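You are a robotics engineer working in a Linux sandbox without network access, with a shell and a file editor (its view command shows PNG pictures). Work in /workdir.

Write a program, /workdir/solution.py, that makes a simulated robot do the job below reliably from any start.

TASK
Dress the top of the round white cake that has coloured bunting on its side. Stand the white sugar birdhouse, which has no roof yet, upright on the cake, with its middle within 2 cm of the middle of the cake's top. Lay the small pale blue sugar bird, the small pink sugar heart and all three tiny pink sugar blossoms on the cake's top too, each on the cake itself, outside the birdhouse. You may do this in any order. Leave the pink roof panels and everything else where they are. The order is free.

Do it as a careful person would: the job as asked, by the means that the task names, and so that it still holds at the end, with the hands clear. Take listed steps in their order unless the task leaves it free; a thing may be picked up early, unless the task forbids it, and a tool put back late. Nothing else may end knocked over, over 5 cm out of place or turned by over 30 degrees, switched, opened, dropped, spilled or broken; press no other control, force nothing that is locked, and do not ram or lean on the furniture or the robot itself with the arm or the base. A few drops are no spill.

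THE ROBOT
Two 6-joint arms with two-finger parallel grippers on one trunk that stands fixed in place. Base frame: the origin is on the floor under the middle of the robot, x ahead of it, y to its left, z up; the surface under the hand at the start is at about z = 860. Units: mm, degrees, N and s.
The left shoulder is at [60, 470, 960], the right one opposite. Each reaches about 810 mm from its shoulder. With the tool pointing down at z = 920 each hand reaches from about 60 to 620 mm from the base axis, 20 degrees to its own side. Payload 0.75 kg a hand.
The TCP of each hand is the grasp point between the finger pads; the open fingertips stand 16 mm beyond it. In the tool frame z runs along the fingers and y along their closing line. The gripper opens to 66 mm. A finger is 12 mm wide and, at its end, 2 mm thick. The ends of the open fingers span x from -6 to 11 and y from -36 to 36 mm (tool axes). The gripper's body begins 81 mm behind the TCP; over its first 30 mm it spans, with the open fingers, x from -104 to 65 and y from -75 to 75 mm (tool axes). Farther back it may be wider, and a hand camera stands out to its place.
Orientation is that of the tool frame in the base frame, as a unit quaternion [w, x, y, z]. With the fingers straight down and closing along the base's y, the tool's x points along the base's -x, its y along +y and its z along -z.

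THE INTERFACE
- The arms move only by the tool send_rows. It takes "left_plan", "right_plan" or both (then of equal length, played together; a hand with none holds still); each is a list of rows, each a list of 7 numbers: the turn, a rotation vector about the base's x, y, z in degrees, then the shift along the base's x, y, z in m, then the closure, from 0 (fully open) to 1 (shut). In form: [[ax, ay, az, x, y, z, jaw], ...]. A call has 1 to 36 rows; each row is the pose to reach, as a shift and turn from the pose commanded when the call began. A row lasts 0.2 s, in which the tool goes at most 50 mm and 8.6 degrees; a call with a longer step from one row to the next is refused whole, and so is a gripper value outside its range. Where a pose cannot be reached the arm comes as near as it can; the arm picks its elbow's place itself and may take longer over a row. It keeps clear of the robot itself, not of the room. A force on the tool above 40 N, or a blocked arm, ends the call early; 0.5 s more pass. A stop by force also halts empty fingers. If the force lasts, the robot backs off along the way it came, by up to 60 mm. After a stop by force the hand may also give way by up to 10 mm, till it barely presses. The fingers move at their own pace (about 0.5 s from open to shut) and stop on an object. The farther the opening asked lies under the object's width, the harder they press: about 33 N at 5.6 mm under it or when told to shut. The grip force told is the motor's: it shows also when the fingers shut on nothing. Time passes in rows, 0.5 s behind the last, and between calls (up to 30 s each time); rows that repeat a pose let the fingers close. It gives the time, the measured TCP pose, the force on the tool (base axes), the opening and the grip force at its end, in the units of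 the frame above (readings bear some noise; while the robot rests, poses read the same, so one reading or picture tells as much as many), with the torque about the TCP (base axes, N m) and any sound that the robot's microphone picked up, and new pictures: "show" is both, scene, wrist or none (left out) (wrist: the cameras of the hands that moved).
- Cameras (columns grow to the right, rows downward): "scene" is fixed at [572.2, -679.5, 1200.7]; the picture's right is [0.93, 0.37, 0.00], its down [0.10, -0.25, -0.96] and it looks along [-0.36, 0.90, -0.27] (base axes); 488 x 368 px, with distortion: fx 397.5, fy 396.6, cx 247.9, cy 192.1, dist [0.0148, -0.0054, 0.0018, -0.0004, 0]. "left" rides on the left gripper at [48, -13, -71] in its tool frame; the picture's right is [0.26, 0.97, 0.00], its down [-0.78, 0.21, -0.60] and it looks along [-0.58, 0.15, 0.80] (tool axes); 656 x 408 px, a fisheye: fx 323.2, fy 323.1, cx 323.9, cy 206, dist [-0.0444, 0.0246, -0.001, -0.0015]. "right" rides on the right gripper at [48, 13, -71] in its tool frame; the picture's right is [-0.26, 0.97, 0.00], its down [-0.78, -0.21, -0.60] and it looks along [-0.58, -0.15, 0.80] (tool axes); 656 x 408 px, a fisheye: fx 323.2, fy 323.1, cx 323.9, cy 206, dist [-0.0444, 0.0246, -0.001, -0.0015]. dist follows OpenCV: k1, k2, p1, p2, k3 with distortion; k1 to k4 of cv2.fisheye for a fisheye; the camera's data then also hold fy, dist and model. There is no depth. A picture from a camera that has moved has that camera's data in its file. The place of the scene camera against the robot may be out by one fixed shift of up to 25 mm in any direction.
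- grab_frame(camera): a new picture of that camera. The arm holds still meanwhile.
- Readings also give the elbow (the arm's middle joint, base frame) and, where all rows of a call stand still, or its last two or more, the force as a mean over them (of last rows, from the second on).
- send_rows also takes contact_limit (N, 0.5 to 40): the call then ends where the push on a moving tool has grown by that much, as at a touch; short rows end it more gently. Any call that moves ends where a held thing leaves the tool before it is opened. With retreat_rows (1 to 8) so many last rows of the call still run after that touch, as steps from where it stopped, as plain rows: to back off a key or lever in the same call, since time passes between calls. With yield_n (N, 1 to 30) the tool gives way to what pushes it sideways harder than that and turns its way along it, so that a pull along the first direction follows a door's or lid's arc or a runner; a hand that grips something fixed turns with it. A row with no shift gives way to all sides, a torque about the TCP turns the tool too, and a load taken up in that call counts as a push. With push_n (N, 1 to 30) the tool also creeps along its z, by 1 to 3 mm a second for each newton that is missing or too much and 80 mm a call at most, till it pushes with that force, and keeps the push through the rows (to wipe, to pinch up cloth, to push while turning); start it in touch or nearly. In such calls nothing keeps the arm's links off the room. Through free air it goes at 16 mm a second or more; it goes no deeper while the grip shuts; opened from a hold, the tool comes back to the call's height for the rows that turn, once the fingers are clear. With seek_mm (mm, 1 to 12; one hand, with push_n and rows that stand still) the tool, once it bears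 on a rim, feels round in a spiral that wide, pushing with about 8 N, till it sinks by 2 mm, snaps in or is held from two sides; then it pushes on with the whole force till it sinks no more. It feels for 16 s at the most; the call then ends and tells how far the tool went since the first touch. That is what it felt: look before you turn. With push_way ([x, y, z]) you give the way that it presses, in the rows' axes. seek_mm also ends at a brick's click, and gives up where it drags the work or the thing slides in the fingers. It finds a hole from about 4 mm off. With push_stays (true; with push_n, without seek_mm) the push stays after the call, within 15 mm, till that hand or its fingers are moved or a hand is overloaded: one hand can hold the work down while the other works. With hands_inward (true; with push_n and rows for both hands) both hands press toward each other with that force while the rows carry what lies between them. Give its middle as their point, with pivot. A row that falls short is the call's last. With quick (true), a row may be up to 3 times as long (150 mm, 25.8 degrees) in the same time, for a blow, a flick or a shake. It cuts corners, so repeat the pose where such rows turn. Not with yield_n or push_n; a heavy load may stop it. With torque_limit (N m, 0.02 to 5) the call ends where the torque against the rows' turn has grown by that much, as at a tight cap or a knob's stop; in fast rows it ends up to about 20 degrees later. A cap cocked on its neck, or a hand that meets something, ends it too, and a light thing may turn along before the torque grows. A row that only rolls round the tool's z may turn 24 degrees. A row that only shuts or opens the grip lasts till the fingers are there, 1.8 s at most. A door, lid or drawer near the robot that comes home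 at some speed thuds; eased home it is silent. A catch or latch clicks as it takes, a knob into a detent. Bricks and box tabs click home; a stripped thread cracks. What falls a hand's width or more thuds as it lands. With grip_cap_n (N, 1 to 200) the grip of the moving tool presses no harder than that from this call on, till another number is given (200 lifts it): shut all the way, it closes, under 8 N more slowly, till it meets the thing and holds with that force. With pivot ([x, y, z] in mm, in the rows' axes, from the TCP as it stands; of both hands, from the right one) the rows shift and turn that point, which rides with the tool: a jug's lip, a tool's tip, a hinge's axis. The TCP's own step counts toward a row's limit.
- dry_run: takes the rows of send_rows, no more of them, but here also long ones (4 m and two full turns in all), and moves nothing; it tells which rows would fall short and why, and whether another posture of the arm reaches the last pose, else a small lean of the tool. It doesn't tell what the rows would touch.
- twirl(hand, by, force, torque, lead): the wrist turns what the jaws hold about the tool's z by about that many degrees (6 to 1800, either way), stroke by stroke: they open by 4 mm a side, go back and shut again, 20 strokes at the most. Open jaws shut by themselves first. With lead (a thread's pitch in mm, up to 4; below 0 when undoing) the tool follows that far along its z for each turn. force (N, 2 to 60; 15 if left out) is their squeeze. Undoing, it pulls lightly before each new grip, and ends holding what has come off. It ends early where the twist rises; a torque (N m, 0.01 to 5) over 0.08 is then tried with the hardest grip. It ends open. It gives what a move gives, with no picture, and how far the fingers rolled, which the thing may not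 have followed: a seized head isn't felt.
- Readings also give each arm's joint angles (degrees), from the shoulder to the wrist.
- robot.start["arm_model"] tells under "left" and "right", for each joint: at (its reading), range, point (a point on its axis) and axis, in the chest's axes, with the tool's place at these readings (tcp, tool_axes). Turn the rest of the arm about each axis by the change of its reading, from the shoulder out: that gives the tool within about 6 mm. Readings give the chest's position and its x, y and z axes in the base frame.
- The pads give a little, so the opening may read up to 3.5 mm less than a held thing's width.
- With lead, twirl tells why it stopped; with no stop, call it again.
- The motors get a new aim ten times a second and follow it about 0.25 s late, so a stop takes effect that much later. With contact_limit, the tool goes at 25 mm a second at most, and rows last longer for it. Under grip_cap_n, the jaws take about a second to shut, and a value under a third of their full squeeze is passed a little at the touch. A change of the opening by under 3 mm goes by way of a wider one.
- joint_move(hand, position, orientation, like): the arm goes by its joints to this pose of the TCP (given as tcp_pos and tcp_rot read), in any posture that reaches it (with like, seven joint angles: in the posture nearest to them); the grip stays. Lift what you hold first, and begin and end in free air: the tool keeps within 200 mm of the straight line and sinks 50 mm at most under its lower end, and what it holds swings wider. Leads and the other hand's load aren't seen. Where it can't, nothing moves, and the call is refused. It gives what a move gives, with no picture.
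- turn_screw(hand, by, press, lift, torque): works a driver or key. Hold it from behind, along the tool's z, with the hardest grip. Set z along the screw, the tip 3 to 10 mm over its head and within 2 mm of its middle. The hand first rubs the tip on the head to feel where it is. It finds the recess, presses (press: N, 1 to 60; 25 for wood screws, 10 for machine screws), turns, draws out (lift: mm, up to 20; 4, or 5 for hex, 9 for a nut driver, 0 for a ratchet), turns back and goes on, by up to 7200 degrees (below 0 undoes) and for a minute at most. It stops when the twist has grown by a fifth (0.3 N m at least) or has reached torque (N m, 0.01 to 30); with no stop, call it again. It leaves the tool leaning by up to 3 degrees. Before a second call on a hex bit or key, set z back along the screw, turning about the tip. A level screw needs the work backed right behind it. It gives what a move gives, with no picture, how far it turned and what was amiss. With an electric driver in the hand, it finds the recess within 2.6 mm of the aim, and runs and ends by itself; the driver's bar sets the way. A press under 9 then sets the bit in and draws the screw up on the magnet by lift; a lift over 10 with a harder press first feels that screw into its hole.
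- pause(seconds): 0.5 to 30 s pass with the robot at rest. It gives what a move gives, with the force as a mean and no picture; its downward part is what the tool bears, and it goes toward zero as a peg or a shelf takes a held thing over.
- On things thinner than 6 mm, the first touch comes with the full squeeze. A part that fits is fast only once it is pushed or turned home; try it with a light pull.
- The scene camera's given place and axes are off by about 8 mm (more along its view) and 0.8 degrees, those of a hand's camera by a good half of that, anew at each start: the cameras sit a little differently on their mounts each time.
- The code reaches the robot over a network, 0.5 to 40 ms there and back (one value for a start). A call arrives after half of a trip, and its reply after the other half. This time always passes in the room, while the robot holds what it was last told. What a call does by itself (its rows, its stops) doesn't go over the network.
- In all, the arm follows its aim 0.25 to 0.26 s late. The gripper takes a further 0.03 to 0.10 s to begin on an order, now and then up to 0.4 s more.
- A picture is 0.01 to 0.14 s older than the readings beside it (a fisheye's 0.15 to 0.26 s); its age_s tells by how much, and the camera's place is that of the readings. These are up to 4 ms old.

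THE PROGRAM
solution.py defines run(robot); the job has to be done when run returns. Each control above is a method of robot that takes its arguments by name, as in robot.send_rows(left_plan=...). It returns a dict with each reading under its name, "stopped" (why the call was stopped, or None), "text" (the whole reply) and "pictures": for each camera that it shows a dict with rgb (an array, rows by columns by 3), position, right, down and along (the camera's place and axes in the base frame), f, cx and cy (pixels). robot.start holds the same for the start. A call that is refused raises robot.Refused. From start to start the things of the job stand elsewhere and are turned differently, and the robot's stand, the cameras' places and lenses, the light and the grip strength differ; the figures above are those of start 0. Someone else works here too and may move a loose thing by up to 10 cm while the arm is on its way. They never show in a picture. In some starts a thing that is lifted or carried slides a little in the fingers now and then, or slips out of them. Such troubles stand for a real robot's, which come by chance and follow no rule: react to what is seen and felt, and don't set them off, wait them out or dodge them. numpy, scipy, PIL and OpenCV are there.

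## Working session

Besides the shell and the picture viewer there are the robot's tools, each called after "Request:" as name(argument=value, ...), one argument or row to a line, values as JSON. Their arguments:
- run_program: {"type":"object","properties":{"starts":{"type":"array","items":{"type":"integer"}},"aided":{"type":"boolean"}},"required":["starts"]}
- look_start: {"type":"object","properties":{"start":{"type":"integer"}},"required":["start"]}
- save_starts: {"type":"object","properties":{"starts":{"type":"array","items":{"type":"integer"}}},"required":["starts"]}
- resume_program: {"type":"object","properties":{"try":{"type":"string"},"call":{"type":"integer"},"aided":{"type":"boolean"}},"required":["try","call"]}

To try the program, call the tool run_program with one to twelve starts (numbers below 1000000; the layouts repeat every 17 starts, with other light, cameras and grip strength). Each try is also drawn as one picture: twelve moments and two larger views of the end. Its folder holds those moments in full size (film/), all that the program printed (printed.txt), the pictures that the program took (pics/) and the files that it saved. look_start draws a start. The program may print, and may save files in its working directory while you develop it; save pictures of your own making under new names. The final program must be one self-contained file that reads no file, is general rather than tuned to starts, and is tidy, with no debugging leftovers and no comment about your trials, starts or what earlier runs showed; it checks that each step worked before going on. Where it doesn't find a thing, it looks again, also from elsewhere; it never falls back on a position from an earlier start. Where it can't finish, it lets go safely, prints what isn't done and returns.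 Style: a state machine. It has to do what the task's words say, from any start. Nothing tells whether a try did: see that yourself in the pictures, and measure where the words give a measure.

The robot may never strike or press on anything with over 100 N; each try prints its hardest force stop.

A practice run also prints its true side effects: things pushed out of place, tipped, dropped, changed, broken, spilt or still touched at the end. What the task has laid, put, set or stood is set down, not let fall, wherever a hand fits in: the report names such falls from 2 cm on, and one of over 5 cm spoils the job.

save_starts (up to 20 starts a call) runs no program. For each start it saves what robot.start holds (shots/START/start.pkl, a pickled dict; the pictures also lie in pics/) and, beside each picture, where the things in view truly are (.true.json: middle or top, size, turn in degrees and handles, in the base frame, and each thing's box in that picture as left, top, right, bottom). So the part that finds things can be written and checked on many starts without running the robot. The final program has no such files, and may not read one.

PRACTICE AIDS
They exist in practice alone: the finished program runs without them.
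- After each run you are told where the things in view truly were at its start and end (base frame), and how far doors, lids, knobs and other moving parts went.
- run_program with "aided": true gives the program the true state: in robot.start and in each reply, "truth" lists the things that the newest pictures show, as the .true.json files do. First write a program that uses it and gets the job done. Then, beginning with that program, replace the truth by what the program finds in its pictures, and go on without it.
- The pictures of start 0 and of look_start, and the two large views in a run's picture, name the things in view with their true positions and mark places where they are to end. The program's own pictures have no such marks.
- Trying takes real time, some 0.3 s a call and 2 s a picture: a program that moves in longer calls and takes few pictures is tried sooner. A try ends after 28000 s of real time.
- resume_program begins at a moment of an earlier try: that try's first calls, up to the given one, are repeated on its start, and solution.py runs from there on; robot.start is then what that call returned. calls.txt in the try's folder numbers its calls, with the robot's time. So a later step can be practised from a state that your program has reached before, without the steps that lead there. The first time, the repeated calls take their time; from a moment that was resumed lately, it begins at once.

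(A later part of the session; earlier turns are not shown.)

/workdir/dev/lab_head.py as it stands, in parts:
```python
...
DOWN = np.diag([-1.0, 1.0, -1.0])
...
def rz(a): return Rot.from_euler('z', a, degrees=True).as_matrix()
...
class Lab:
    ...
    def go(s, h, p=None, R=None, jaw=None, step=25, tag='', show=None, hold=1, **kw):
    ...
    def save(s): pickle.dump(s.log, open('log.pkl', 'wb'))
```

```bash
cd /workdir; python3 - <<'E'
import pickle
L=pickle.load(open('runs/003_start1/log.pkl','rb'))
for i,(t,o,c) in enumerate(L):
    if i in (12,13,14,16,18): print(i,t,'\n'.join(l for l in o['text'].split('\n') if not l.startswith(('left_','chest'))))
print(L[13][1].keys()); print(L[13][1]['truth'])
E
```

```text
12 view clock: 19.0
right_tcp_pos: [300.2, -50.7, 1082.7]
right_tcp_rot: [0.002, 0.001, 1.0, 0.003]
right_wrist_force: [-12.2, -23.0, -15.3]
right_mean force: [-11.91, -21.16, -13.23]
right_torque: [0.46, -0.13, 0.05]
right_width: 0.0
right_grasp_force: 16.7
right_joint angles: [60.2, 28.2, 0.0, 45.1, 0.0, 106.3, 60.2]
right_elbow: [158.0, -301.8, 1199.8]
right joints allow a turn about the tool's z of: [110.0, -230.0]
13 view clock: 20.2
right_tcp_pos: [358.3, -49.8, 1082.9]
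right_tcp_rot: [0.004, 0.001, 1.0, 0.005]
right_wrist_force: [-5.5, -6.9, -2.2]
right_torque: [0.33, -0.28, -0.04]
right_width: 0.0
right_grasp_force: 17.7
right_joint angles: [54.6, 45.1, 0.0, 14.2, 0.0, 119.9, 54.7]
right_elbow: [207.8, -264.9, 1128.0]
right hand out of reach, approached as far as the arm can: row 3 (row 3: the arm is stretched; short by 15.0 mm and 0.0 degrees)
right joints allow a turn about the tool's z of: [120.0, -230.0]
14 view clock: 21.0
right_tcp_pos: [357.5, -50.8, 1083.1]
right_tcp_rot: [0.003, 0.001, 1.0, 0.003]
right_wrist_force: [-4.2, -5.0, -1.7]
right_torque: [0.35, -0.29, -0.05]
right_width: 0.0
right_grasp_force: 17.4
right_joint angles: [54.6, 45.6, 0.0, 13.1, 0.0, 120.8, 54.7]
right_elbow: [208.1, -260.5, 1129.1]
right hand out of reach, approached as far as the arm can: row 1 (row 1: the arm is stretched; short by 21.0 mm and 0.0 degrees)
right joints allow a turn about the tool's z of: [120.0, -230.0]
16 yaw clock: 26.4
right_tcp_pos: [357.6, -205.6, 1038.7]
right_tcp_rot: [0.01, 0.498, 0.867, 0.004]
right_wrist_force: [1.2, 0.8, 6.0]
right_mean force: [1.96, 0.91, 6.7]
right_torque: [-0.34, 0.34, 0.04]
right_width: 0.0
right_grasp_force: 17.1
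right_joint angles: [42.1, 6.9, 0.0, 85.4, -1.0, 86.8, 101.9]
right_elbow: [129.3, -404.4, 1253.5]
right joints allow a turn about the tool's z of: [70.0, -270.0]
18 yaw clock: 31.5
right_tcp_pos: [357.1, -203.6, 1035.9]
right_tcp_rot: [0.002, -0.258, 0.966, 0.011]
right_wrist_force: [-3.2, -2.1, -0.6]
right_mean force: [-3.88, -1.93, -1.02]
right_torque: [0.18, -0.34, -0.05]
right_width: 0.0
right_grasp_force: 17.3
right_joint angles: [41.4, 7.3, 0.0, 85.5, 1.1, 86.5, 11.3]
right_elbow: [133.7, -407.9, 1249.0]
right joints allow a turn about the tool's z of: [160.0, -180.0]
dict_keys(['stopped', 'text', 'clock', 'left_tcp_pos', 'left_tcp_rot', 'left_wrist_force', 'left_torque', 'left_width', 'left_grasp_force', 'left_joint angles', 'left_elbow', 'right_tcp_pos', 'right_tcp_rot', 'right_wrist_force', 'right_torque', 'right_width', 'right_grasp_force', 'right_joint angles', 'right_elbow', 'right hand out of reach, approached as far as the arm can', "right joints allow a turn about the tool's z of", 'chest position', 'chest axes', 'truth', 'pictures'])
[{'name': 'sugar bird', 'centre': [363.0, 326.0, 862.0], 'size': [29.0, 26.0, 3.0], 'yaw': 58.0, 'tilt': 0, 'foot_top_z': [860.0, 863.0]}, {'name': 'display cake top', 'top': [340.0, 50.0, 960.0], 'size': [120.0, 120.0], 'yaw': -90.0}, {'name': 'sugar blossom', 'centre': [235.0, -180.0, 862.0], 'size': [11.0, 10.0, 4.0], 'yaw': 166.0, 'tilt': 0, 'foot_top_z': [860.0, 864.0]}, {'name': 'sugar blossom', 'centre': [296.0, -180.0, 862.0], 'size': [11.0, 10.0, 4.0], 'yaw': -172.0, 'tilt': 0, 'foot_top_z': [860.0, 864.0]}, {'name': 'sugar blossom', 'centre': [409.0, 167.0, 862.0], 'size': [11.0, 10.0, 4.0], 'yaw': 37.0, 'tilt': 0, 'foot_top_z': [860.0, 864.0]}, {'name': 'sugar heart', 'centre': [332.0, 160.0, 861.0], 'size': [16.0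, 14.0, 3.0], 'yaw': 104.0, 'tilt': 0, 'foot_top_z': [860.0, 863.0]}, {'name': 'sugar birdhouse', 'centre': [387.0, -236.0, 905.0], 'size': [68.0, 46.0, 89.0], 'yaw': 0.0, 'tilt': 0, 'foot_top_z': [860.0, 949.0]}, {'name': 'display cake', 'centre': [340.0, 50.0, 910.0], 'size': [152.0, 152.0, 100.0], 'yaw': -90.0, 'tilt': 0, 'foot_top_z': [860.0, 960.0]}, {'name': 'sugar roof panel', 'centre': [642.0, -103.0, 877.0], 'size': [56.0, 54.0, 3.0], 'yaw': -84.0, 'tilt': 0, 'foot_top_z': [875.0, 878.0]}, {'name': 'drying pad', 'centre': [645.0, -145.0, 869.0], 'size': [170.0, 120.0, 12.0], 'yaw': -87.0, 'tilt': 0, 'foot_top_z': [863.0, 875.0]}, {'name': 'sugar roof panel', 'centre': [648.0, -187.0, 877.0], 'size': [56.0, 54.0, 3.0], 'yaw': -93.0, 'tilt': 0, 'foot_top_z': [875.0, 878.0]}, {'name': 'dusting brush', 'centre': [640.0, -295.0, 865.0], 'size': [225.0, 9.0, 10.0], 'yaw': 1.0, 'tilt': 0, 'foot_top_z': [860.0, 870.0]}]
```

View /workdir/runs/003_start1/film.png

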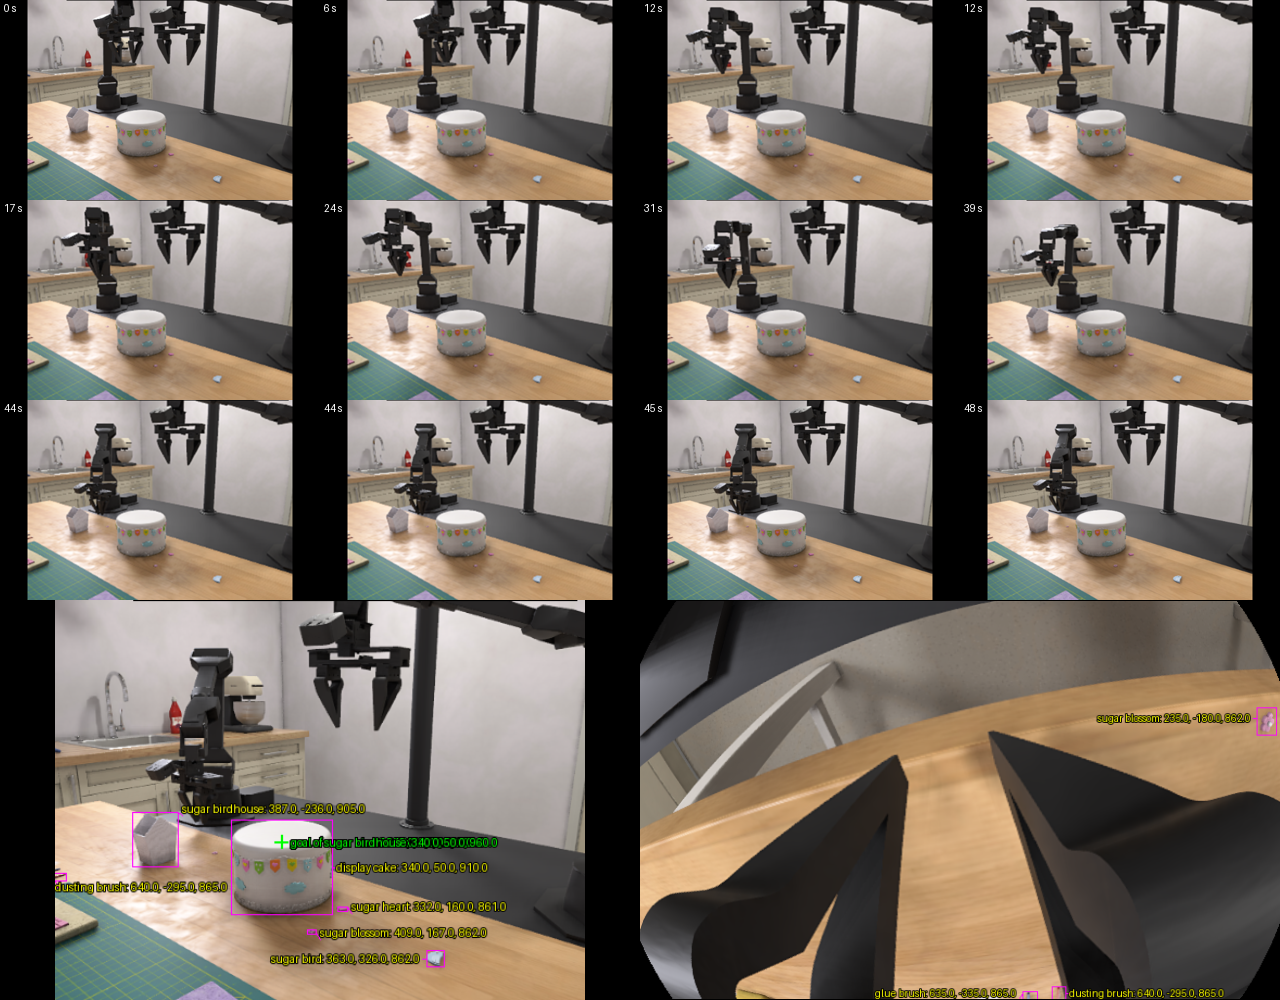

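```bash
cd /workdir; ls runs/003_start1/pics | grep png | tr '\n' ' '; python3 - <<'E'
import cv2,numpy as np
P='runs/003_start1/pics/%03d_right.png'
ims=[cv2.imread(P%i) for i in (1,2,3,4,8,10)]
cv2.imwrite('/tmp/a.png',np.vstack([np.hstack(ims[r*2:r*2+2]) for r in range(3)]))
E
```

```text
000_left.png 000_right.png 000_scene.png 001_right.png 002_right.png 003_right.png 004_right.png 006_right.png 007_right.png 008_right.png 009_right.png 011_right.png 012_right.png 013_right.png 015_right.png 016_right.png 017_right.png 018_right.png 020_right.png 021_right.png 022_right.png 024_right.png 025_right.png 028_right.png 029_right.png 030_right.png 031_right.png 033_right.png 033_scene.png [ WARN:0@0.104] global loadsave.cpp:275 findDecoder imread_('runs/003_start1/pics/010_right.png'): can't open/read file: check file path/integrity
Traceback (most recent call last):
  File "<stdin>", line 4, in <module>
ValueError: all the input arrays must have same number of dimensions, but the array at index 0 has 3 dimension(s) and the array at index 1 has 1 dimension(s)
```

View /tmp/a.png

```text
The path /tmp/a.png does not exist. Please provide a valid path.
```

```bash
cd /workdir; python3 - <<'E'
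import cv2,numpy as np,pickle
L=pickle.load(open('runs/003_start1/log.pkl','rb'))
ims=[L[i][1]['pictures']['right']['rgb'][...,::-1] for i in (1,2,4,5,8,11)]
cv2.imwrite('/tmp/a.png',np.vstack([np.hstack(ims[r*2:r*2+2]) for r in range(3)]))
E
```

```text
(no output)
```

View /tmp/a.png

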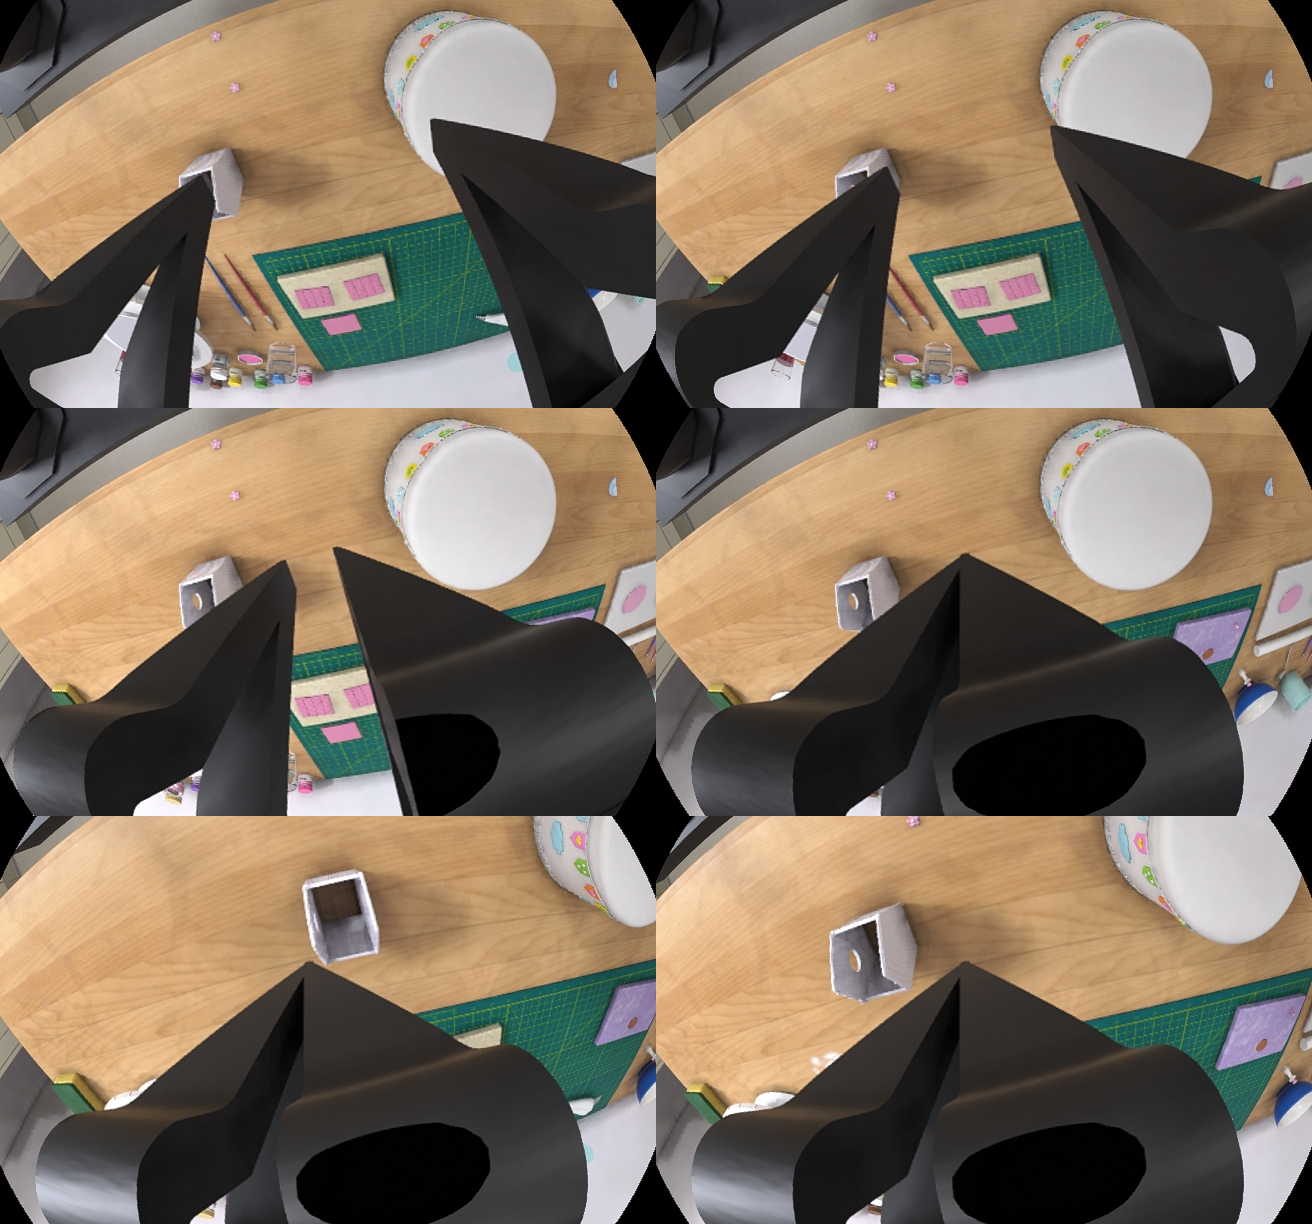

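```bash
cd /workdir; cat > dev/geo.py <<'E'
import numpy as np, cv2, pickle, json
from scipy.spatial.transform import Rotation as Rot
from scipy.optimize import least_squares
np.set_printoptions(precision=2, suppress=True, linewidth=200)
def quat(q): return Rot.from_quat([q[1], q[2], q[3], q[0]]).as_matrix()
def rv(v): return Rot.from_rotvec(v, degrees=True).as_matrix()
def lg(R): return Rot.from_matrix(R).as_rotvec(degrees=True)
def campose(p):
    R=np.array([p['right'],p['down'],p['along']]).T
    u,_,v=np.linalg.svd(R); return u@v, np.array(p['position'],float)
def proj_c(p,X):
    X=np.asarray(X,float); k=p['dist']
    if p['model']=='fisheye':
        r=np.hypot(X[...,0],X[...,1])+1e-12; t=np.arctan2(r,X[...,2])
        d=t*(1+k[0]*t**2+k[1]*t**4+k[2]*t**6+k[3]*t**8)/r
        return np.stack([p['f']*d*X[...,0]+p['cx'],p['fy']*d*X[...,1]+p['cy']],-1)
    x=X[...,0]/X[...,2];y=X[...,1]/X[...,2];r2=x*x+y*y;g=1+k[0]*r2+k[1]*r2**2+k[4]*r2**3
    return np.stack([p['f']*(x*g+2*k[2]*x*y+k[3]*(r2+2*x*x))+p['cx'],p['fy']*(y*g+k[2]*(r2+2*y*y)+2*k[3]*x*y)+p['cy']],-1)
def proj(p,X,pose=None):
    R,t=pose or campose(p); return proj_c(p,(np.asarray(X,float)-t)@R)
def ray_c(p,uv):
    uv=np.asarray(uv,float);k=p['dist']
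    x=(uv[...,0]-p['cx'])/p['f'];y=(uv[...,1]-p['cy'])/p['fy'];d=np.hypot(x,y)+1e-12;t=d.copy()
    for _ in range(8): t=d/(1+k[0]*t**2+k[1]*t**4+k[2]*t**6+k[3]*t**8)
    return np.stack([np.sin(t)*x/d,np.sin(t)*y/d,np.cos(t)],-1)
def corners(o):
    s=np.array(o['size'])/2;c=np.array([[a,b,d] for a in(-1,1) for b in(-1,1) for d in(-1,1)])*s
    return c@rv([0,0,o['yaw']]).T+o['centre']
def pnp_boxes(p,things):
    ob=[o for o in things if 'box' in o and 'size' in o and 'centre' in o and o.get('tilt',0)==0]
    R0,t0=campose(p)
    def f(x):
        r=[]
        for o in ob:
            uv=proj(p,corners(o),(rv(x[:3])@R0,t0+x[3:]))
            r+=list(np.r_[uv.min(0),uv.max(0)]-o['box'])
        return np.array(r)
    s=least_squares(f,np.zeros(6),loss='soft_l1')
    return s.x,f(s.x),[o['name'] for o in ob]
E
cat > /tmp/t.py <<'E'
import sys; sys.path.insert(0,'/workdir/dev')
from geo import *
for i in range(17):
    s=pickle.load(open(f'shots/{i}/start.pkl','rb'))
    for h in ['left','right']:
        p=s['pictures'][h];T=json.load(open(f'shots/{i}/pics/000_{h}.true.json'))['things']
        x,r,n=pnp_boxes(p,T)
        print(i,h,x,len(n),r.std().round(2))
E
python3 /tmp/t.py; ls runs/003_start1/pics | grep true | head -3
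```

```text
0 left [ -5.52  -9.06  -1.02 -34.68  36.5  -39.63] 5 13.79
0 right [ 0.72 -0.28  2.11 -2.93 -2.34 17.07] 3 6.77
1 left [-1.66  1.77  4.05 18.67 -3.07  6.57] 5 6.08
1 right [  2.66  -2.77   0.61  -4.89  -1.54 -15.82] 6 6.96
2 left [-0.57 -2.23 -2.09 -6.92  7.8   5.02] 5 3.2
2 right [  0.35 -12.03   2.07 -50.62  11.57 -18.12] 5 5.54
3 left [-3.94 -0.39 -2.3  -6.51 13.99 -1.74] 7 5.19
3 right [ 2.26  2.57 -0.16 16.49 -7.13 30.43] 7 11.05
4 left [ -0.32  -4.36  -1.2  -20.51   7.81  -7.45] 5 3.87
4 right [   7.18  -25.59    1.87 -132.53  -36.97  -70.45] 4 8.11
5 left [-3.81  3.87 -2.58 26.91 30.1   4.86] 6 9.36
5 right [ -1.02   3.04   0.11  -1.33 -13.95  16.51] 3 11.43
6 left [  0.28  -7.45  -0.34 -13.05   4.3  -12.47] 6 7.96
6 right [  3.49   0.13   5.59   3.89 -20.4   19.59] 3 6.02
7 left [-3.16 -2.2   0.45 -9.14  5.02 -8.57] 7 5.99
7 right [-4.02  4.64  2.13 12.13  3.55 34.61] 5 5.01
8 left [-3.23  4.36 -0.88  9.05 18.1  -2.86] 6 5.7
8 right [ -2.    -3.38   0.84 -22.99  -2.76   8.87] 5 5.62
9 left [ 1.06  6.41  0.36 53.6   6.88 13.9 ] 4 4.14
9 right [-3.6  -0.76  0.24 16.55  9.99 13.93] 4 4.4
10 left [ -3.99  -0.87  -2.4  -12.94   3.42   1.82] 7 6.16
10 right [ -2.85  -7.01  -0.33 -30.72   9.52  -3.29] 5 5.34
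11 left [-4.19  4.62  0.94 44.52 40.41 -0.02] 5 4.1
11 right [ -1.56  -7.71  -0.    -3.04 -10.43  -8.38] 4 7.14
12 left [-1.46  1.89 -0.69 34.65 21.92 -2.52] 5 9.7
12 right [  7.07  14.61  -0.18  81.8  -37.87  35.63] 4 5.57
13 left [ 1.28 14.01 -1.86 74.86 -0.1  32.61] 3 3.68
13 right [ -0.53  -0.54   2.54  17.3  -15.32   6.73] 4 4.45
14 left [  0.28  -4.88   5.05 -13.54  -7.11  -8.81] 5 2.15
14 right [  0.79   0.58   3.48   8.88 -17.89   6.82] 3 5.78
15 left [-1.42  1.3  -4.13 13.71 13.5   6.89] 6 6.64
15 right [  4.13   1.52  -3.33  19.34 -30.85  -6.7 ] 4 7.49
16 left [-0.87  4.51 -2.82 22.5  22.89 13.84] 6 3.37
16 right [  0.04  -3.02   0.51 -25.19   4.2   -9.08] 5 7.8
```

```bash
cd /workdir; cat >> dev/geo.py <<'E'
def ortho(p,pose=None,x0=150,x1=850,y0=-650,y1=650,res=1.0,z=860):
    X,Y=np.meshgrid(np.arange(x0,x1,res),np.arange(y0,y1,res),indexing='ij')
    uv=proj(p,np.stack([X,Y,np.full_like(X,z)],-1),pose).astype(np.float32)
    return cv2.remap(p['rgb'],uv[...,0],uv[...,1],cv2.INTER_CUBIC),uv
E
cat > /tmp/t.py <<'E'
import sys; sys.path.insert(0,'/workdir/dev')
from geo import *
L=pickle.load(open('runs/003_start1/log.pkl','rb'))
ims=[]
for i in (1,7,8,10,12,15,16,18,20,21,22,23):
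    p=L[i][1]['pictures'].get('right')
    if p is None: p=L[i+1][1]['pictures']['right']
    o,_=ortho(p,x0=150,x1=750,y0=-480,y1=170,res=1.5)
    o=o[...,::-1].copy()
    for x,y in [(235,-180),(296,-180),(642,-103),(648,-187)]: cv2.circle(o,(int((y+480)/1.5),int((x-150)/1.5)),8,(255,0,0),1)
    cv2.circle(o,(int(530/1.5),int(190/1.5)),int(76/1.5),(255,0,0),1)
    ims.append(o)
cv2.imwrite('/tmp/a.png',np.vstack([np.hstack(ims[r*4:r*4+4]) for r in range(3)]))
E
python3 /tmp/t.py
```

```text
(no output)
```

View /tmp/a.png

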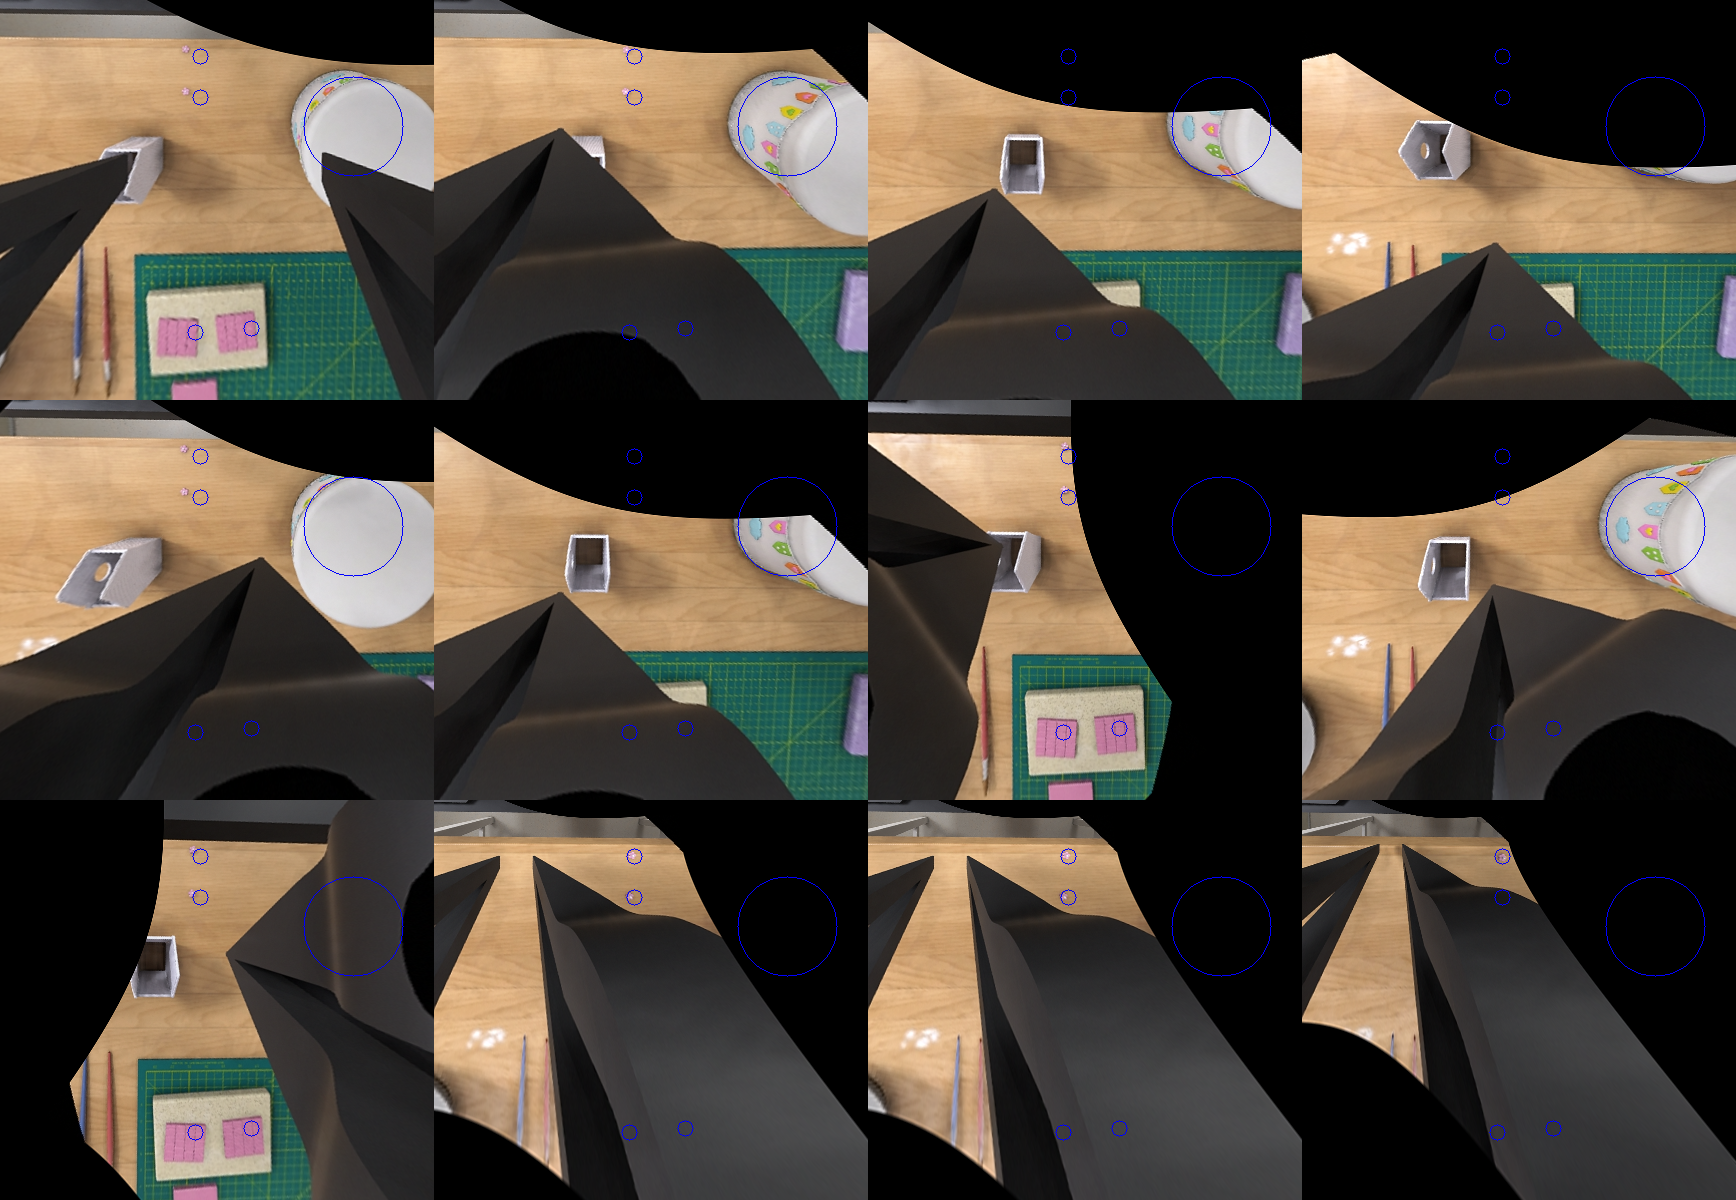

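```bash
cd /workdir; cat > dev/kin.py <<'E'
UP, FORE, HAND = np.hypot(300, 60), 300.0, 199.8
BEND = np.degrees(np.arctan2(60, 300))
def ry(a): return Rot.from_euler('y', a, degrees=True).as_matrix()
def rx(a): return Rot.from_euler('x', a, degrees=True).as_matrix()
def sh(h): return np.array([60.0, 470.0 if h == 'left' else -470.0, 960.0])
def fk(h, q):
    "q: yaw, shoulder, elbow, roll, pitch, roll in the right arm's sense"
    R = rz(q[0]); p = sh(h)
    R = R @ ry(q[1]); p = p + R @ [60, 0, 300]
    R = R @ ry(q[2]); p = p + R @ [0, 0, FORE]
    R = R @ rz(q[3]) @ ry(q[4]) @ rz(q[5])
    return p + R[:, 2]*HAND, R
def ik(h, p, R):
    w = p - R[:, 2]*HAND - sh(h); d = np.linalg.norm(w)
    if d > UP+FORE-1: return None
    a = np.degrees(np.arctan2(w[1], w[0]))
    e = np.degrees(np.arccos((d*d-UP*UP-FORE*FORE)/(2*UP*FORE)))
    s = np.degrees(np.arctan2(np.hypot(w[0], w[1]), w[2]) - np.arccos((d*d+UP*UP-FORE*FORE)/(2*UP*d)))
    q2, q3 = s-BEND, e+BEND
    M = (rz(a) @ ry(q2+q3)).T @ R
    return np.array([a, q2, q3, *Rot.from_matrix(M).as_euler('ZYZ', degrees=True)])
def joints(h, o):
    j = np.array(o[h+'_joint angles'])[[0, 1, 3, 4, 5, 6]]
    return j*([-1, 1, 1, -1, 1, -1] if h == 'left' else 1)
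def pose(yaw, lean): return rz(yaw) @ ry(-lean) @ DOWN
E
cat dev/lab_head.py dev/kin.py > /tmp/t.py; cat >> /tmp/t.py <<'E'
L=pickle.load(open('runs/003_start1/log.pkl','rb'))
for t,o,c in L[::3]:
    if 'right_tcp_pos' not in o: continue
    for h in ('right','left'):
        q=joints(h,o);p,R=fk(h,q)
        print(h,q,p-o[h+'_tcp_pos'],Rot.from_matrix(R@quat(o[h+'_tcp_rot']).T).as_rotvec(degrees=True),ik(h,p,R)-q)
for i in range(0,17,3):
    o=pickle.load(open(f'shots/{i}/start.pkl','rb'))
    for h in ('right','left'):
        q=joints(h,o);p,R=fk(h,q)
        print(h,q,p-o[h+'_tcp_pos'],Rot.from_matrix(R@quat(o[h+'_tcp_rot']).T).as_rotvec(degrees=True))
print(pose(0,20))
E
python3 /tmp/t.py
```

```text
right [ 60.3  19.5  49.7   0.1 111.6  60.2] [-0.17  0.26 -0.48] [-0.08  0.02  0.02] [ 0.  0. -0.  0.  0.  0.]
left [-59.6   9.5  64.1  -0.  107.  -59.5] [-0.02 -0.67  0.4 ] [-0.17 -0.04 -0.1 ] [-0. -0.  0.  0. -0. -0.]
right [ 60.3  19.5  49.7   0.1 111.6  60.2] [-0.17  0.36 -0.58] [-0.08  0.02  0.02] [ 0.  0. -0.  0.  0.  0.]
left [-59.6   9.5  64.1   0.1 107.1 -59.5] [ 0.09 -0.3   0.4 ] [-0.04 -0.07 -0.07] [-0. -0.  0.  0. -0. -0.]
right [30.5 13.9 67.4  0.3 98.5 30.5] [ 0.67 -0.11  0.28] [ 0.01 -0.02  0.04] [ 0.  0. -0.  0.  0.  0.]
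left [-59.7   9.5  64.1   0.1 107.1 -59.5] [-0.21 -0.65  0.4 ] [-0.15 -0.07 -0.17] [ 0. -0.  0.  0. -0. -0.]
right [ 60.2  28.2  45.1   0.  106.3  60.2] [ 0.03  0.16 -0.25] [0.   0.03 0.11] [ 0. -0.  0.  0. -0.  0.]
left [-59.7   9.5  64.1   0.1 107.2 -59.5] [-0.28 -0.35  0.41] [-0.06 -0.02 -0.17] [ 0. -0.  0.  0. -0. -0.]
right [36.1  2.9 83.1  0.3 94.9 36.2] [0.14 0.27 0.03] [ 0.06 -0.01  0.15] [ 0. -0. -0.  0.  0.  0.]
left [-59.7   9.5  64.1   0.2 107.2 -59.5] [ 0.11 -0.18  0.41] [-0.02 -0.1  -0.03] [ 0. -0.  0. -0.  0.  0.]
right [41.4  7.3 85.5  1.1 86.5 11.3] [ 0.2   0.81 -0.36] [0.01 0.09 0.13] [-0.  0. -0.  0.  0.  0.]
left [-59.7   9.5  64.1   0.2 107.2 -59.5] [ 0.11 -0.18  0.41] [-0.02 -0.1  -0.03] [ 0. -0.  0. -0.  0.  0.]
right [ 34.3 -21.7 120.7   0.4  81.1  34.2] [ 0.43  0.33 -0.2 ] [ 0.04 -0.04  0.04] [-0. -0. -0.  0.  0. -0.]
left [-59.7   9.5  64.1   0.2 107.2 -59.5] [ 0.31 -0.18  0.31] [-0.02  0.01 -0.03] [ 0. -0.  0. -0.  0.  0.]
right [ 38.5 -18.1 147.    0.5  49.5  38.3] [0.35 0.44 0.09] [0.03 0.13 0.11] [ 0.  0.  0. -0.  0.  0.]
left [-59.7   9.5  64.1   0.2 107.2 -59.5] [ 0.31 -0.18  0.31] [-0.02  0.01 -0.03] [ 0. -0.  0. -0.  0.  0.]
right [ 38.5 -18.2 147.1   0.4  49.4  38.9] [ 0.38  0.11 -0.07] [-0.07  0.01  0.03] [ 0.  0.  0.  0. -0.  0.]
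left [-59.7   9.5  64.1   0.2 107.2 -59.5] [ 0.31 -0.18  0.31] [-0.02  0.01 -0.03] [ 0. -0.  0. -0.  0.  0.]
right [ 59.7  10.6  62.5   0.  107.4  59.5] [-0.06  0.29 -0.04] [-0.09  0.02  0.09]
left [ 43.3 -15.1  93.9   0.1 102.8  43.2] [0.06 0.48 0.22] [0.01 0.09 0.01]
right [ 61.4  31.8  29.2   0.  119.8  61.3] [ 0.05  0.69 -0.29] [-0.01 -0.07  0.1 ]
left [-49.3   2.2  73.6  -0.  104.7 -49.3] [ 0.22 -0.45  0.08] [-0.08 -0.02  0.  ]
right [ 60.3  18.1  51.8   0.  110.8  60.2] [-0.29  0.4  -0.07] [-0.03  0.    0.1 ]
left [-60.   17.   53.4  -0.1 110.2 -59.9] [ 0.32 -0.46 -0.3 ] [ 0.01  0.04 -0.02]
right [ 59.7   9.6  63.9   0.  106.9  59.6] [0.21 0.32 0.2 ] [-0.   -0.03 -0.01]
left [-60.   15.4  55.8   0.1 109.4 -59.9] [ 0.49 -0.46 -0.21] [-0.01 -0.01 -0.07]
right [ 60.   15.4  55.9   0.  109.4  59.9] [ 0.32  0.17 -0.41] [-0.03  0.01 -0.01]
left [-59.9  15.2  56.1  -0.1 109.4 -59.7] [-0.21 -0.34  0.07] [-0.02 -0.02 -0.  ]
right [ 59.8  13.1  59.1   0.  108.4  59.7] [0.03 0.54 0.11] [ 0.05 -0.04  0.1 ]
left [-60.5  22.3  45.3  -0.  113.2 -60.5] [ 0.4  -0.27 -0.36] [0.01 0.05 0.  ]
[[-0.94  0.    0.34]
 [ 0.    1.    0.  ]
 [-0.34  0.   -0.94]]
```

```bash
cd /workdir; cat dev/lab_head.py dev/kin.py > solution.py; cat >> solution.py <<'E'
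def ok(h,p,R):
    q=ik(h,np.array(p,float),R)
    return q is not None and q[2]>30 and q[2]<165 and abs(q[3])<80 and 15<q[4]<120 and abs(q[5])<160
def run(robot):
    L = Lab(robot); rng=np.random.default_rng(1)
    T={o['name']:o for o in robot.start['truth']}
    tall=[np.array(T[n]['centre'][:2]) for n in ('display cake','sugar birdhouse')]
    try:
        L.go('left',[220,480,1120],DOWN,tag='park')
        for h,sg in (('right',-1),('left',1)):
            for j in (0.0,0.25,0.5,0.75,0.0):
                L.go(h,jaw=j,tag='jaw',hold=3,show='wrist')
            L.go(h,[280,sg*250,1100],DOWN,tag='view',show='wrist',hold=2)
            n=0
            while n<18:
                p=np.array([rng.uniform(230,500),sg*rng.uniform(30,330),rng.uniform(1020,1130)])
                a=np.degrees(np.arctan2(p[1]-sg*470,p[0]-60))
                R=pose(a+rng.uniform(-80,80),rng.uniform(0,22))
                w=Rot.from_matrix(R@L.R[h].T).as_rotvec()
                if not all(ok(h,L.p[h]+(p-L.p[h])*k,Rot.from_rotvec(w*k).as_matrix()@L.R[h]) for k in np.linspace(.1,1,10)): continue
                n+=1
                L.go(h,p,R,tag='view',show='wrist',hold=2)
                if min(np.linalg.norm(p[:2]-t) for t in tall)>160:
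                    for z in (960,915):
                        L.go(h,[p[0],p[1],z],R,tag='low',show='wrist',hold=2)
                    L.go(h,p,R,tag='up')
            L.go(h,[220,sg*480,1120],DOWN,tag='park')
    finally:
        L.save()
E
```

```text
(no output)
```

Request:
run_program(
  starts=[1,10],
  aided=true,
)

```text
start 1: the program ran to its end; ended at 180 s after 66 calls; force stops 0; side effects: none; picture: runs/004_start1/film.png
truly, at the start (base frame, mm): sugar bird middle [363.0, 326.0, 862.0], turned 58.0 degrees; display cake top top [340.0, 50.0, 960.0], turned -90.0 degrees; sugar blossom middle [235.0, -180.0, 862.0], turned 166.0 degrees; sugar blossom middle [296.0, -180.0, 862.0], turned -172.0 degrees; sugar blossom middle [409.0, 167.0, 862.0], turned 37.0 degrees; sugar heart middle [332.0, 160.0, 861.0], turned 104.0 degrees; sugar birdhouse middle [387.0, -236.0, 905.0], turned 0.0 degrees; display cake middle [340.0, 50.0, 910.0], turned -90.0 degrees; sugar roof panel middle [642.0, -103.0, 877.0], turned -84.0 degrees
truly, at the end (base frame, mm): sugar bird middle [363.0, 326.0, 862.0], turned 58.0 degrees; display cake top top [340.0, 50.0, 960.0], turned -90.0 degrees; sugar blossom middle [235.0, -180.0, 862.0], turned 166.0 degrees; sugar blossom middle [296.0, -180.0, 862.0], turned -172.0 degrees; sugar blossom middle [409.0, 167.0, 862.0], turned 37.0 degrees; sugar heart middle [332.0, 160.0, 861.0], turned 104.0 degrees; sugar birdhouse middle [387.0, -236.0, 905.0], turned 0.0 degrees; gum paste sheet middle [590.0, 460.0, 872.0]
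truly, parts that move: turntable plate turns from 0 (shut) to 360 (open) degrees: -0 at the start, -0 to -0 on the way, -0 at the end; plunger button slides from 0 (shut) to 5 (open) mm: -0 at the start, -0 to -0 on the way, -0 at the end
 209.1  1120.95] err [-1.4   1.1  -0.25] [-0.35  0.23 -0.15] F [-16.8, 12.1, -13.3] w 65.6 0.2 None
129.2 view left [ 250.81  176.53 1043.41] err [ 2.59  0.37 -2.71] [1.18 1.96 0.15] F [9.6, -9.7, 3.9] w 65.6 0.0 None
131.7 view left [ 428.07   86.35 1063.17] err [-2.87  2.65 -1.07] [ 0.18  1.28 -0.63] F [-19.1, 14.8, -12.1] w 65.6 0.0 None
135.8 view left [ 335.32  322.41 1088.78] err [ 1.18 -2.21  0.42] [-0.47  0.55 -0.53] F [10.0, -6.7, 5.1] w 65.6 0.1 None
138.0 low left [335.32 322.41 960.  ] err [-1.02  0.99  7.4 ] [-1.05 -0.38 -0.24] F [2.2, -0.6, 6.7] w 65.6 0.1 None
139.3 low left [335.32 322.41 915.  ] err [-1.92  1.79  7.5 ] [-0.95 -0.38 -0.12] F [1.2, 0.4, 6.4] w 65.6 0.0 None
141.4 up left [ 335.32  322.41 1088.78] err [-0.12  0.59 -5.58] [-0.05  1.03 -0.25] F [-1.0, -0.3, -8.6] w 65.6 0.0 None
145.9 view left [ 313.42  148.67 1123.5 ] err [-0.92  3.53  1.5 ] [0.34 1.4  0.18] F [-11.3, 10.5, -11.6] w 65.6 0.1 None
148.3 view left [ 434.74  137.94 1090.57] err [-3.24  0.06  0.43] [-0.46  1.2  -0.61] F [-18.6, 13.8, -13.9] w 65.6 0.1 None
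152.2 view left [ 432.02  162.84 1043.02] err [-0.12 -0.14 -5.22] [ 0.39 -0.01 -0.18] F [12.1, -9.7, 7.5] w 65.6 0.0 None
154.9 view left [ 311.95  329.71 1048.84] err [ 0.75 -0.91  2.06] [ 0.15  0.5  -0.05] F [9.1, -8.3, 5.5] w 65.6 0.0 None
156.7 low left [311.95 329.71 960.  ] err [-2.35  1.89  8.6 ] [-0.55 -0.62  0.07] F [1.4, -0.1, 6.9] w 65.6 0.0 None
158.0 low left [311.95 329.71 915.  ] err [-2.05  2.09  7.  ] [-0.53 -0.61 -0.15] F [0.3, -1.9, 7.3] w 65.6 0.0 None
159.9 up left [ 311.95  329.71 1048.84] err [-2.35  2.59 -4.34] [ 0.51  0.6  -0.37] F [-0.9, -0.7, -8.9] w 65.6 0.0 None
162.5 view left [ 447.63  219.1  1059.9 ] err [-2.53  1.1   0.2 ] [-0.26 -0.13 -0.21] F [-18.9, 11.0, -10.2] w 65.6 0.0 None
164.2 low left [447.63 219.1  960.  ] err [-0.33  0.8   4.6 ] [-0.48 -0.37 -0.1 ] F [2.4, -2.4, 6.6] w 65.6 0.2 None
165.5 low left [447.63 219.1  915.  ] err [-0.93  1.4   5.4 ] [-0.47 -0.49 -0.1 ] F [3.4, -2.0, 6.4] w 65.6 0.0 None
167.4 up left [ 447.63  219.1  1059.9 ] err [ -0.63   0.4  -11.8 ] [ 0.66  1.32 -0.2 ] F [-4.9, 3.3, -8.9] w 65.6 0.1 None
172.4 view left [ 350.64  141.56 1072.48] err [ 2.06  1.34 -7.68] [1.74 2.33 0.37] F [-3.0, 4.4, -6.9] w 65.6 0.0 None
176.1 view left [ 381.75  146.33 1107.08] err [  1.95  -0.93 -10.88] [ 0.46  1.5  -0.28] F [12.5, -11.0, 6.6] w 65.6 0.0 None
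179.8 park left [ 220.  480. 1120.] err [3.1 1.2 4.9] [-1.15 -0.11  0.  ] F [8.7, -0.8, 7.9] w 65.6 0.1 None

start 10: the program ran to its end; ended at 219 s after 87 calls; force stops 0; side effects: none; picture: runs/004_start10/film.png
truly, at the start (base frame, mm): sugar bird middle [455.0, 281.0, 862.0], turned -100.0 degrees; display cake top top [340.0, 0.0, 960.0], turned -90.0 degrees; sugar blossom middle [281.0, -134.0, 862.0], turned -126.0 degrees; sugar blossom middle [413.0, -279.0, 862.0], turned -19.0 degrees; sugar blossom middle [401.0, 311.0, 862.0], turned -22.0 degrees; sugar heart middle [456.0, 87.0, 861.0], turned -51.0 degrees; sugar birdhouse middle [355.0, -233.0, 905.0], turned 0.0 degrees; display cake middle [340.0, 0.0, 910.0], turned -90.0 degrees; drying pad middle [635.0, 195.0, 869.0], turned -94.0 degrees; sugar disc middle [660.0, 197.0, 876.0], turned -90.0 degrees
truly, at the end (base frame, mm): sugar bird middle [455.0, 281.0, 862.0], turned -100.0 degrees; display cake top top [340.0, 0.0, 960.0], turned -90.0 degrees; sugar blossom middle [281.0, -134.0, 862.0], turned -126.0 degrees; sugar blossom middle [413.0, -279.0, 862.0], turned -19.0 degrees; sugar blossom middle [401.0, 311.0, 862.0], turned -22.0 degrees; sugar heart middle [456.0, 87.0, 861.0], turned -51.0 degrees; sugar birdhouse middle [355.0, -233.0, 905.0], turned 0.0 degrees; dried paste offcut middle [541.0, 624.0, 862.0], turned -55.0 degrees
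truly, parts that move: kitchen scale tare button slides from 0 (shut) to 2 (open) mm: -0 at the start, -0 to -0 on the way, -0 at the end; turntable plate turns from 0 (shut) to 360 (open) degrees: -0 at the start, -0 to -0 on the way, -0 at the end; plunger button slides from 0 (shut) to 5 (open) mm: -0 at the start, -0 to -0 on the way, -0 at the end
eft [ 335.32  322.41 1088.78] err [-0.02  0.39 -4.78] [-0.06  0.91 -0.14] F [-0.8, -0.4, -8.5] w 65.9 0.2 None
173.9 view left [ 313.42  148.67 1123.5 ] err [-0.52  3.43  2.5 ] [0.23 1.04 0.42] F [-8.8, 8.1, -7.3] w 65.9 0.0 None
176.2 view left [ 434.74  137.94 1090.57] err [-2.24  1.06  1.43] [-0.53  1.13 -0.19] F [-19.4, 14.4, -11.5] w 65.9 0.1 None
178.4 low left [434.74 137.94 960.  ] err [-1.04  2.16 -5.2 ] [0.1  1.84 0.3 ] F [10.2, -8.1, 4.1] w 65.9 0.0 None
179.7 low left [434.74 137.94 915.  ] err [-1.14  2.76  5.5 ] [-0.68  0.69  0.03] F [2.6, -2.0, 5.7] w 65.9 0.1 None
182.0 up left [ 434.74  137.94 1090.57] err [-2.14  1.46  1.53] [-0.63  1.16 -0.51] F [-18.5, 14.8, -12.6] w 65.9 0.1 None
185.9 view left [ 432.02  162.84 1043.02] err [-0.02 -1.44 -1.62] [ 0.11 -0.31 -0.43] F [7.5, -6.0, 4.9] w 65.9 0.1 None
187.7 low left [432.02 162.84 960.  ] err [-2.12  1.86 -0.9 ] [ 0.3  -0.15 -0.3 ] F [7.6, -5.0, 5.0] w 65.9 0.1 None
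189.0 low left [432.02 162.84 915.  ] err [-1.32  1.56  5.  ] [-0.16 -0.72 -0.3 ] F [1.5, -1.5, 6.4] w 65.9 0.1 None
190.9 up left [ 432.02  162.84 1043.02] err [ -0.62   0.16 -14.72] [ 1.22  1.   -0.18] F [-4.5, 1.5, -8.9] w 65.9 0.1 None
193.7 view left [ 311.95  329.71 1048.84] err [-0.15 -1.11 -1.04] [ 0.27  0.66 -0.39] F [10.3, -8.8, 5.8] w 65.9 0.0 None
195.4 low left [311.95 329.71 960.  ] err [-1.75  1.49  7.7 ] [-0.49 -0.72 -0.26] F [-0.1, -1.6, 6.8] w 65.9 0.2 None
196.8 low left [311.95 329.71 915.  ] err [-1.55  1.59  7.8 ] [-0.5  -0.72 -0.15] F [1.1, 0.2, 6.9] w 65.9 0.0 None
198.7 up left [ 311.95  329.71 1048.84] err [-1.45  1.29 -4.34] [ 0.67  0.86 -0.2 ] F [1.9, -1.9, -8.1] w 65.9 0.1 None
201.2 view left [ 447.63  219.1  1059.9 ] err [-2.83  1.4   2.  ] [-0.14 -0.23  0.13] F [-16.9, 11.3, -10.0] w 65.9 0.1 None
202.9 low left [447.63 219.1  960.  ] err [-1.83  1.7   5.  ] [-0.46 -0.6   0.02] F [1.5, -1.3, 7.1] w 65.9 0.0 None
204.3 low left [447.63 219.1  915.  ] err [-1.73  2.    4.9 ] [-0.47 -0.49  0.13] F [0.9, -0.9, 6.2] w 65.9 0.1 None
206.2 up left [ 447.63  219.1  1059.9 ] err [ -0.13   0.1  -12.9 ] [0.78 1.22 0.14] F [-3.2, 1.7, -8.7] w 65.9 0.1 None
211.1 view left [ 350.64  141.56 1072.48] err [  1.56   0.24 -10.98] [1.42 2.38 0.46] F [4.9, -4.8, -2.5] w 65.9 0.0 None
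214.8 view left [ 381.75  146.33 1107.08] err [  2.25  -1.13 -13.38] [ 0.81  1.88 -0.37] F [4.7, -3.1, -4.4] w 65.9 0.1 None
218.6 park left [ 220.  480. 1120.] err [1.8 1.4 4.6] [-1.03  0.11  0.  ] F [10.8, -1.4, 7.2] w 65.9 0.0 None
```

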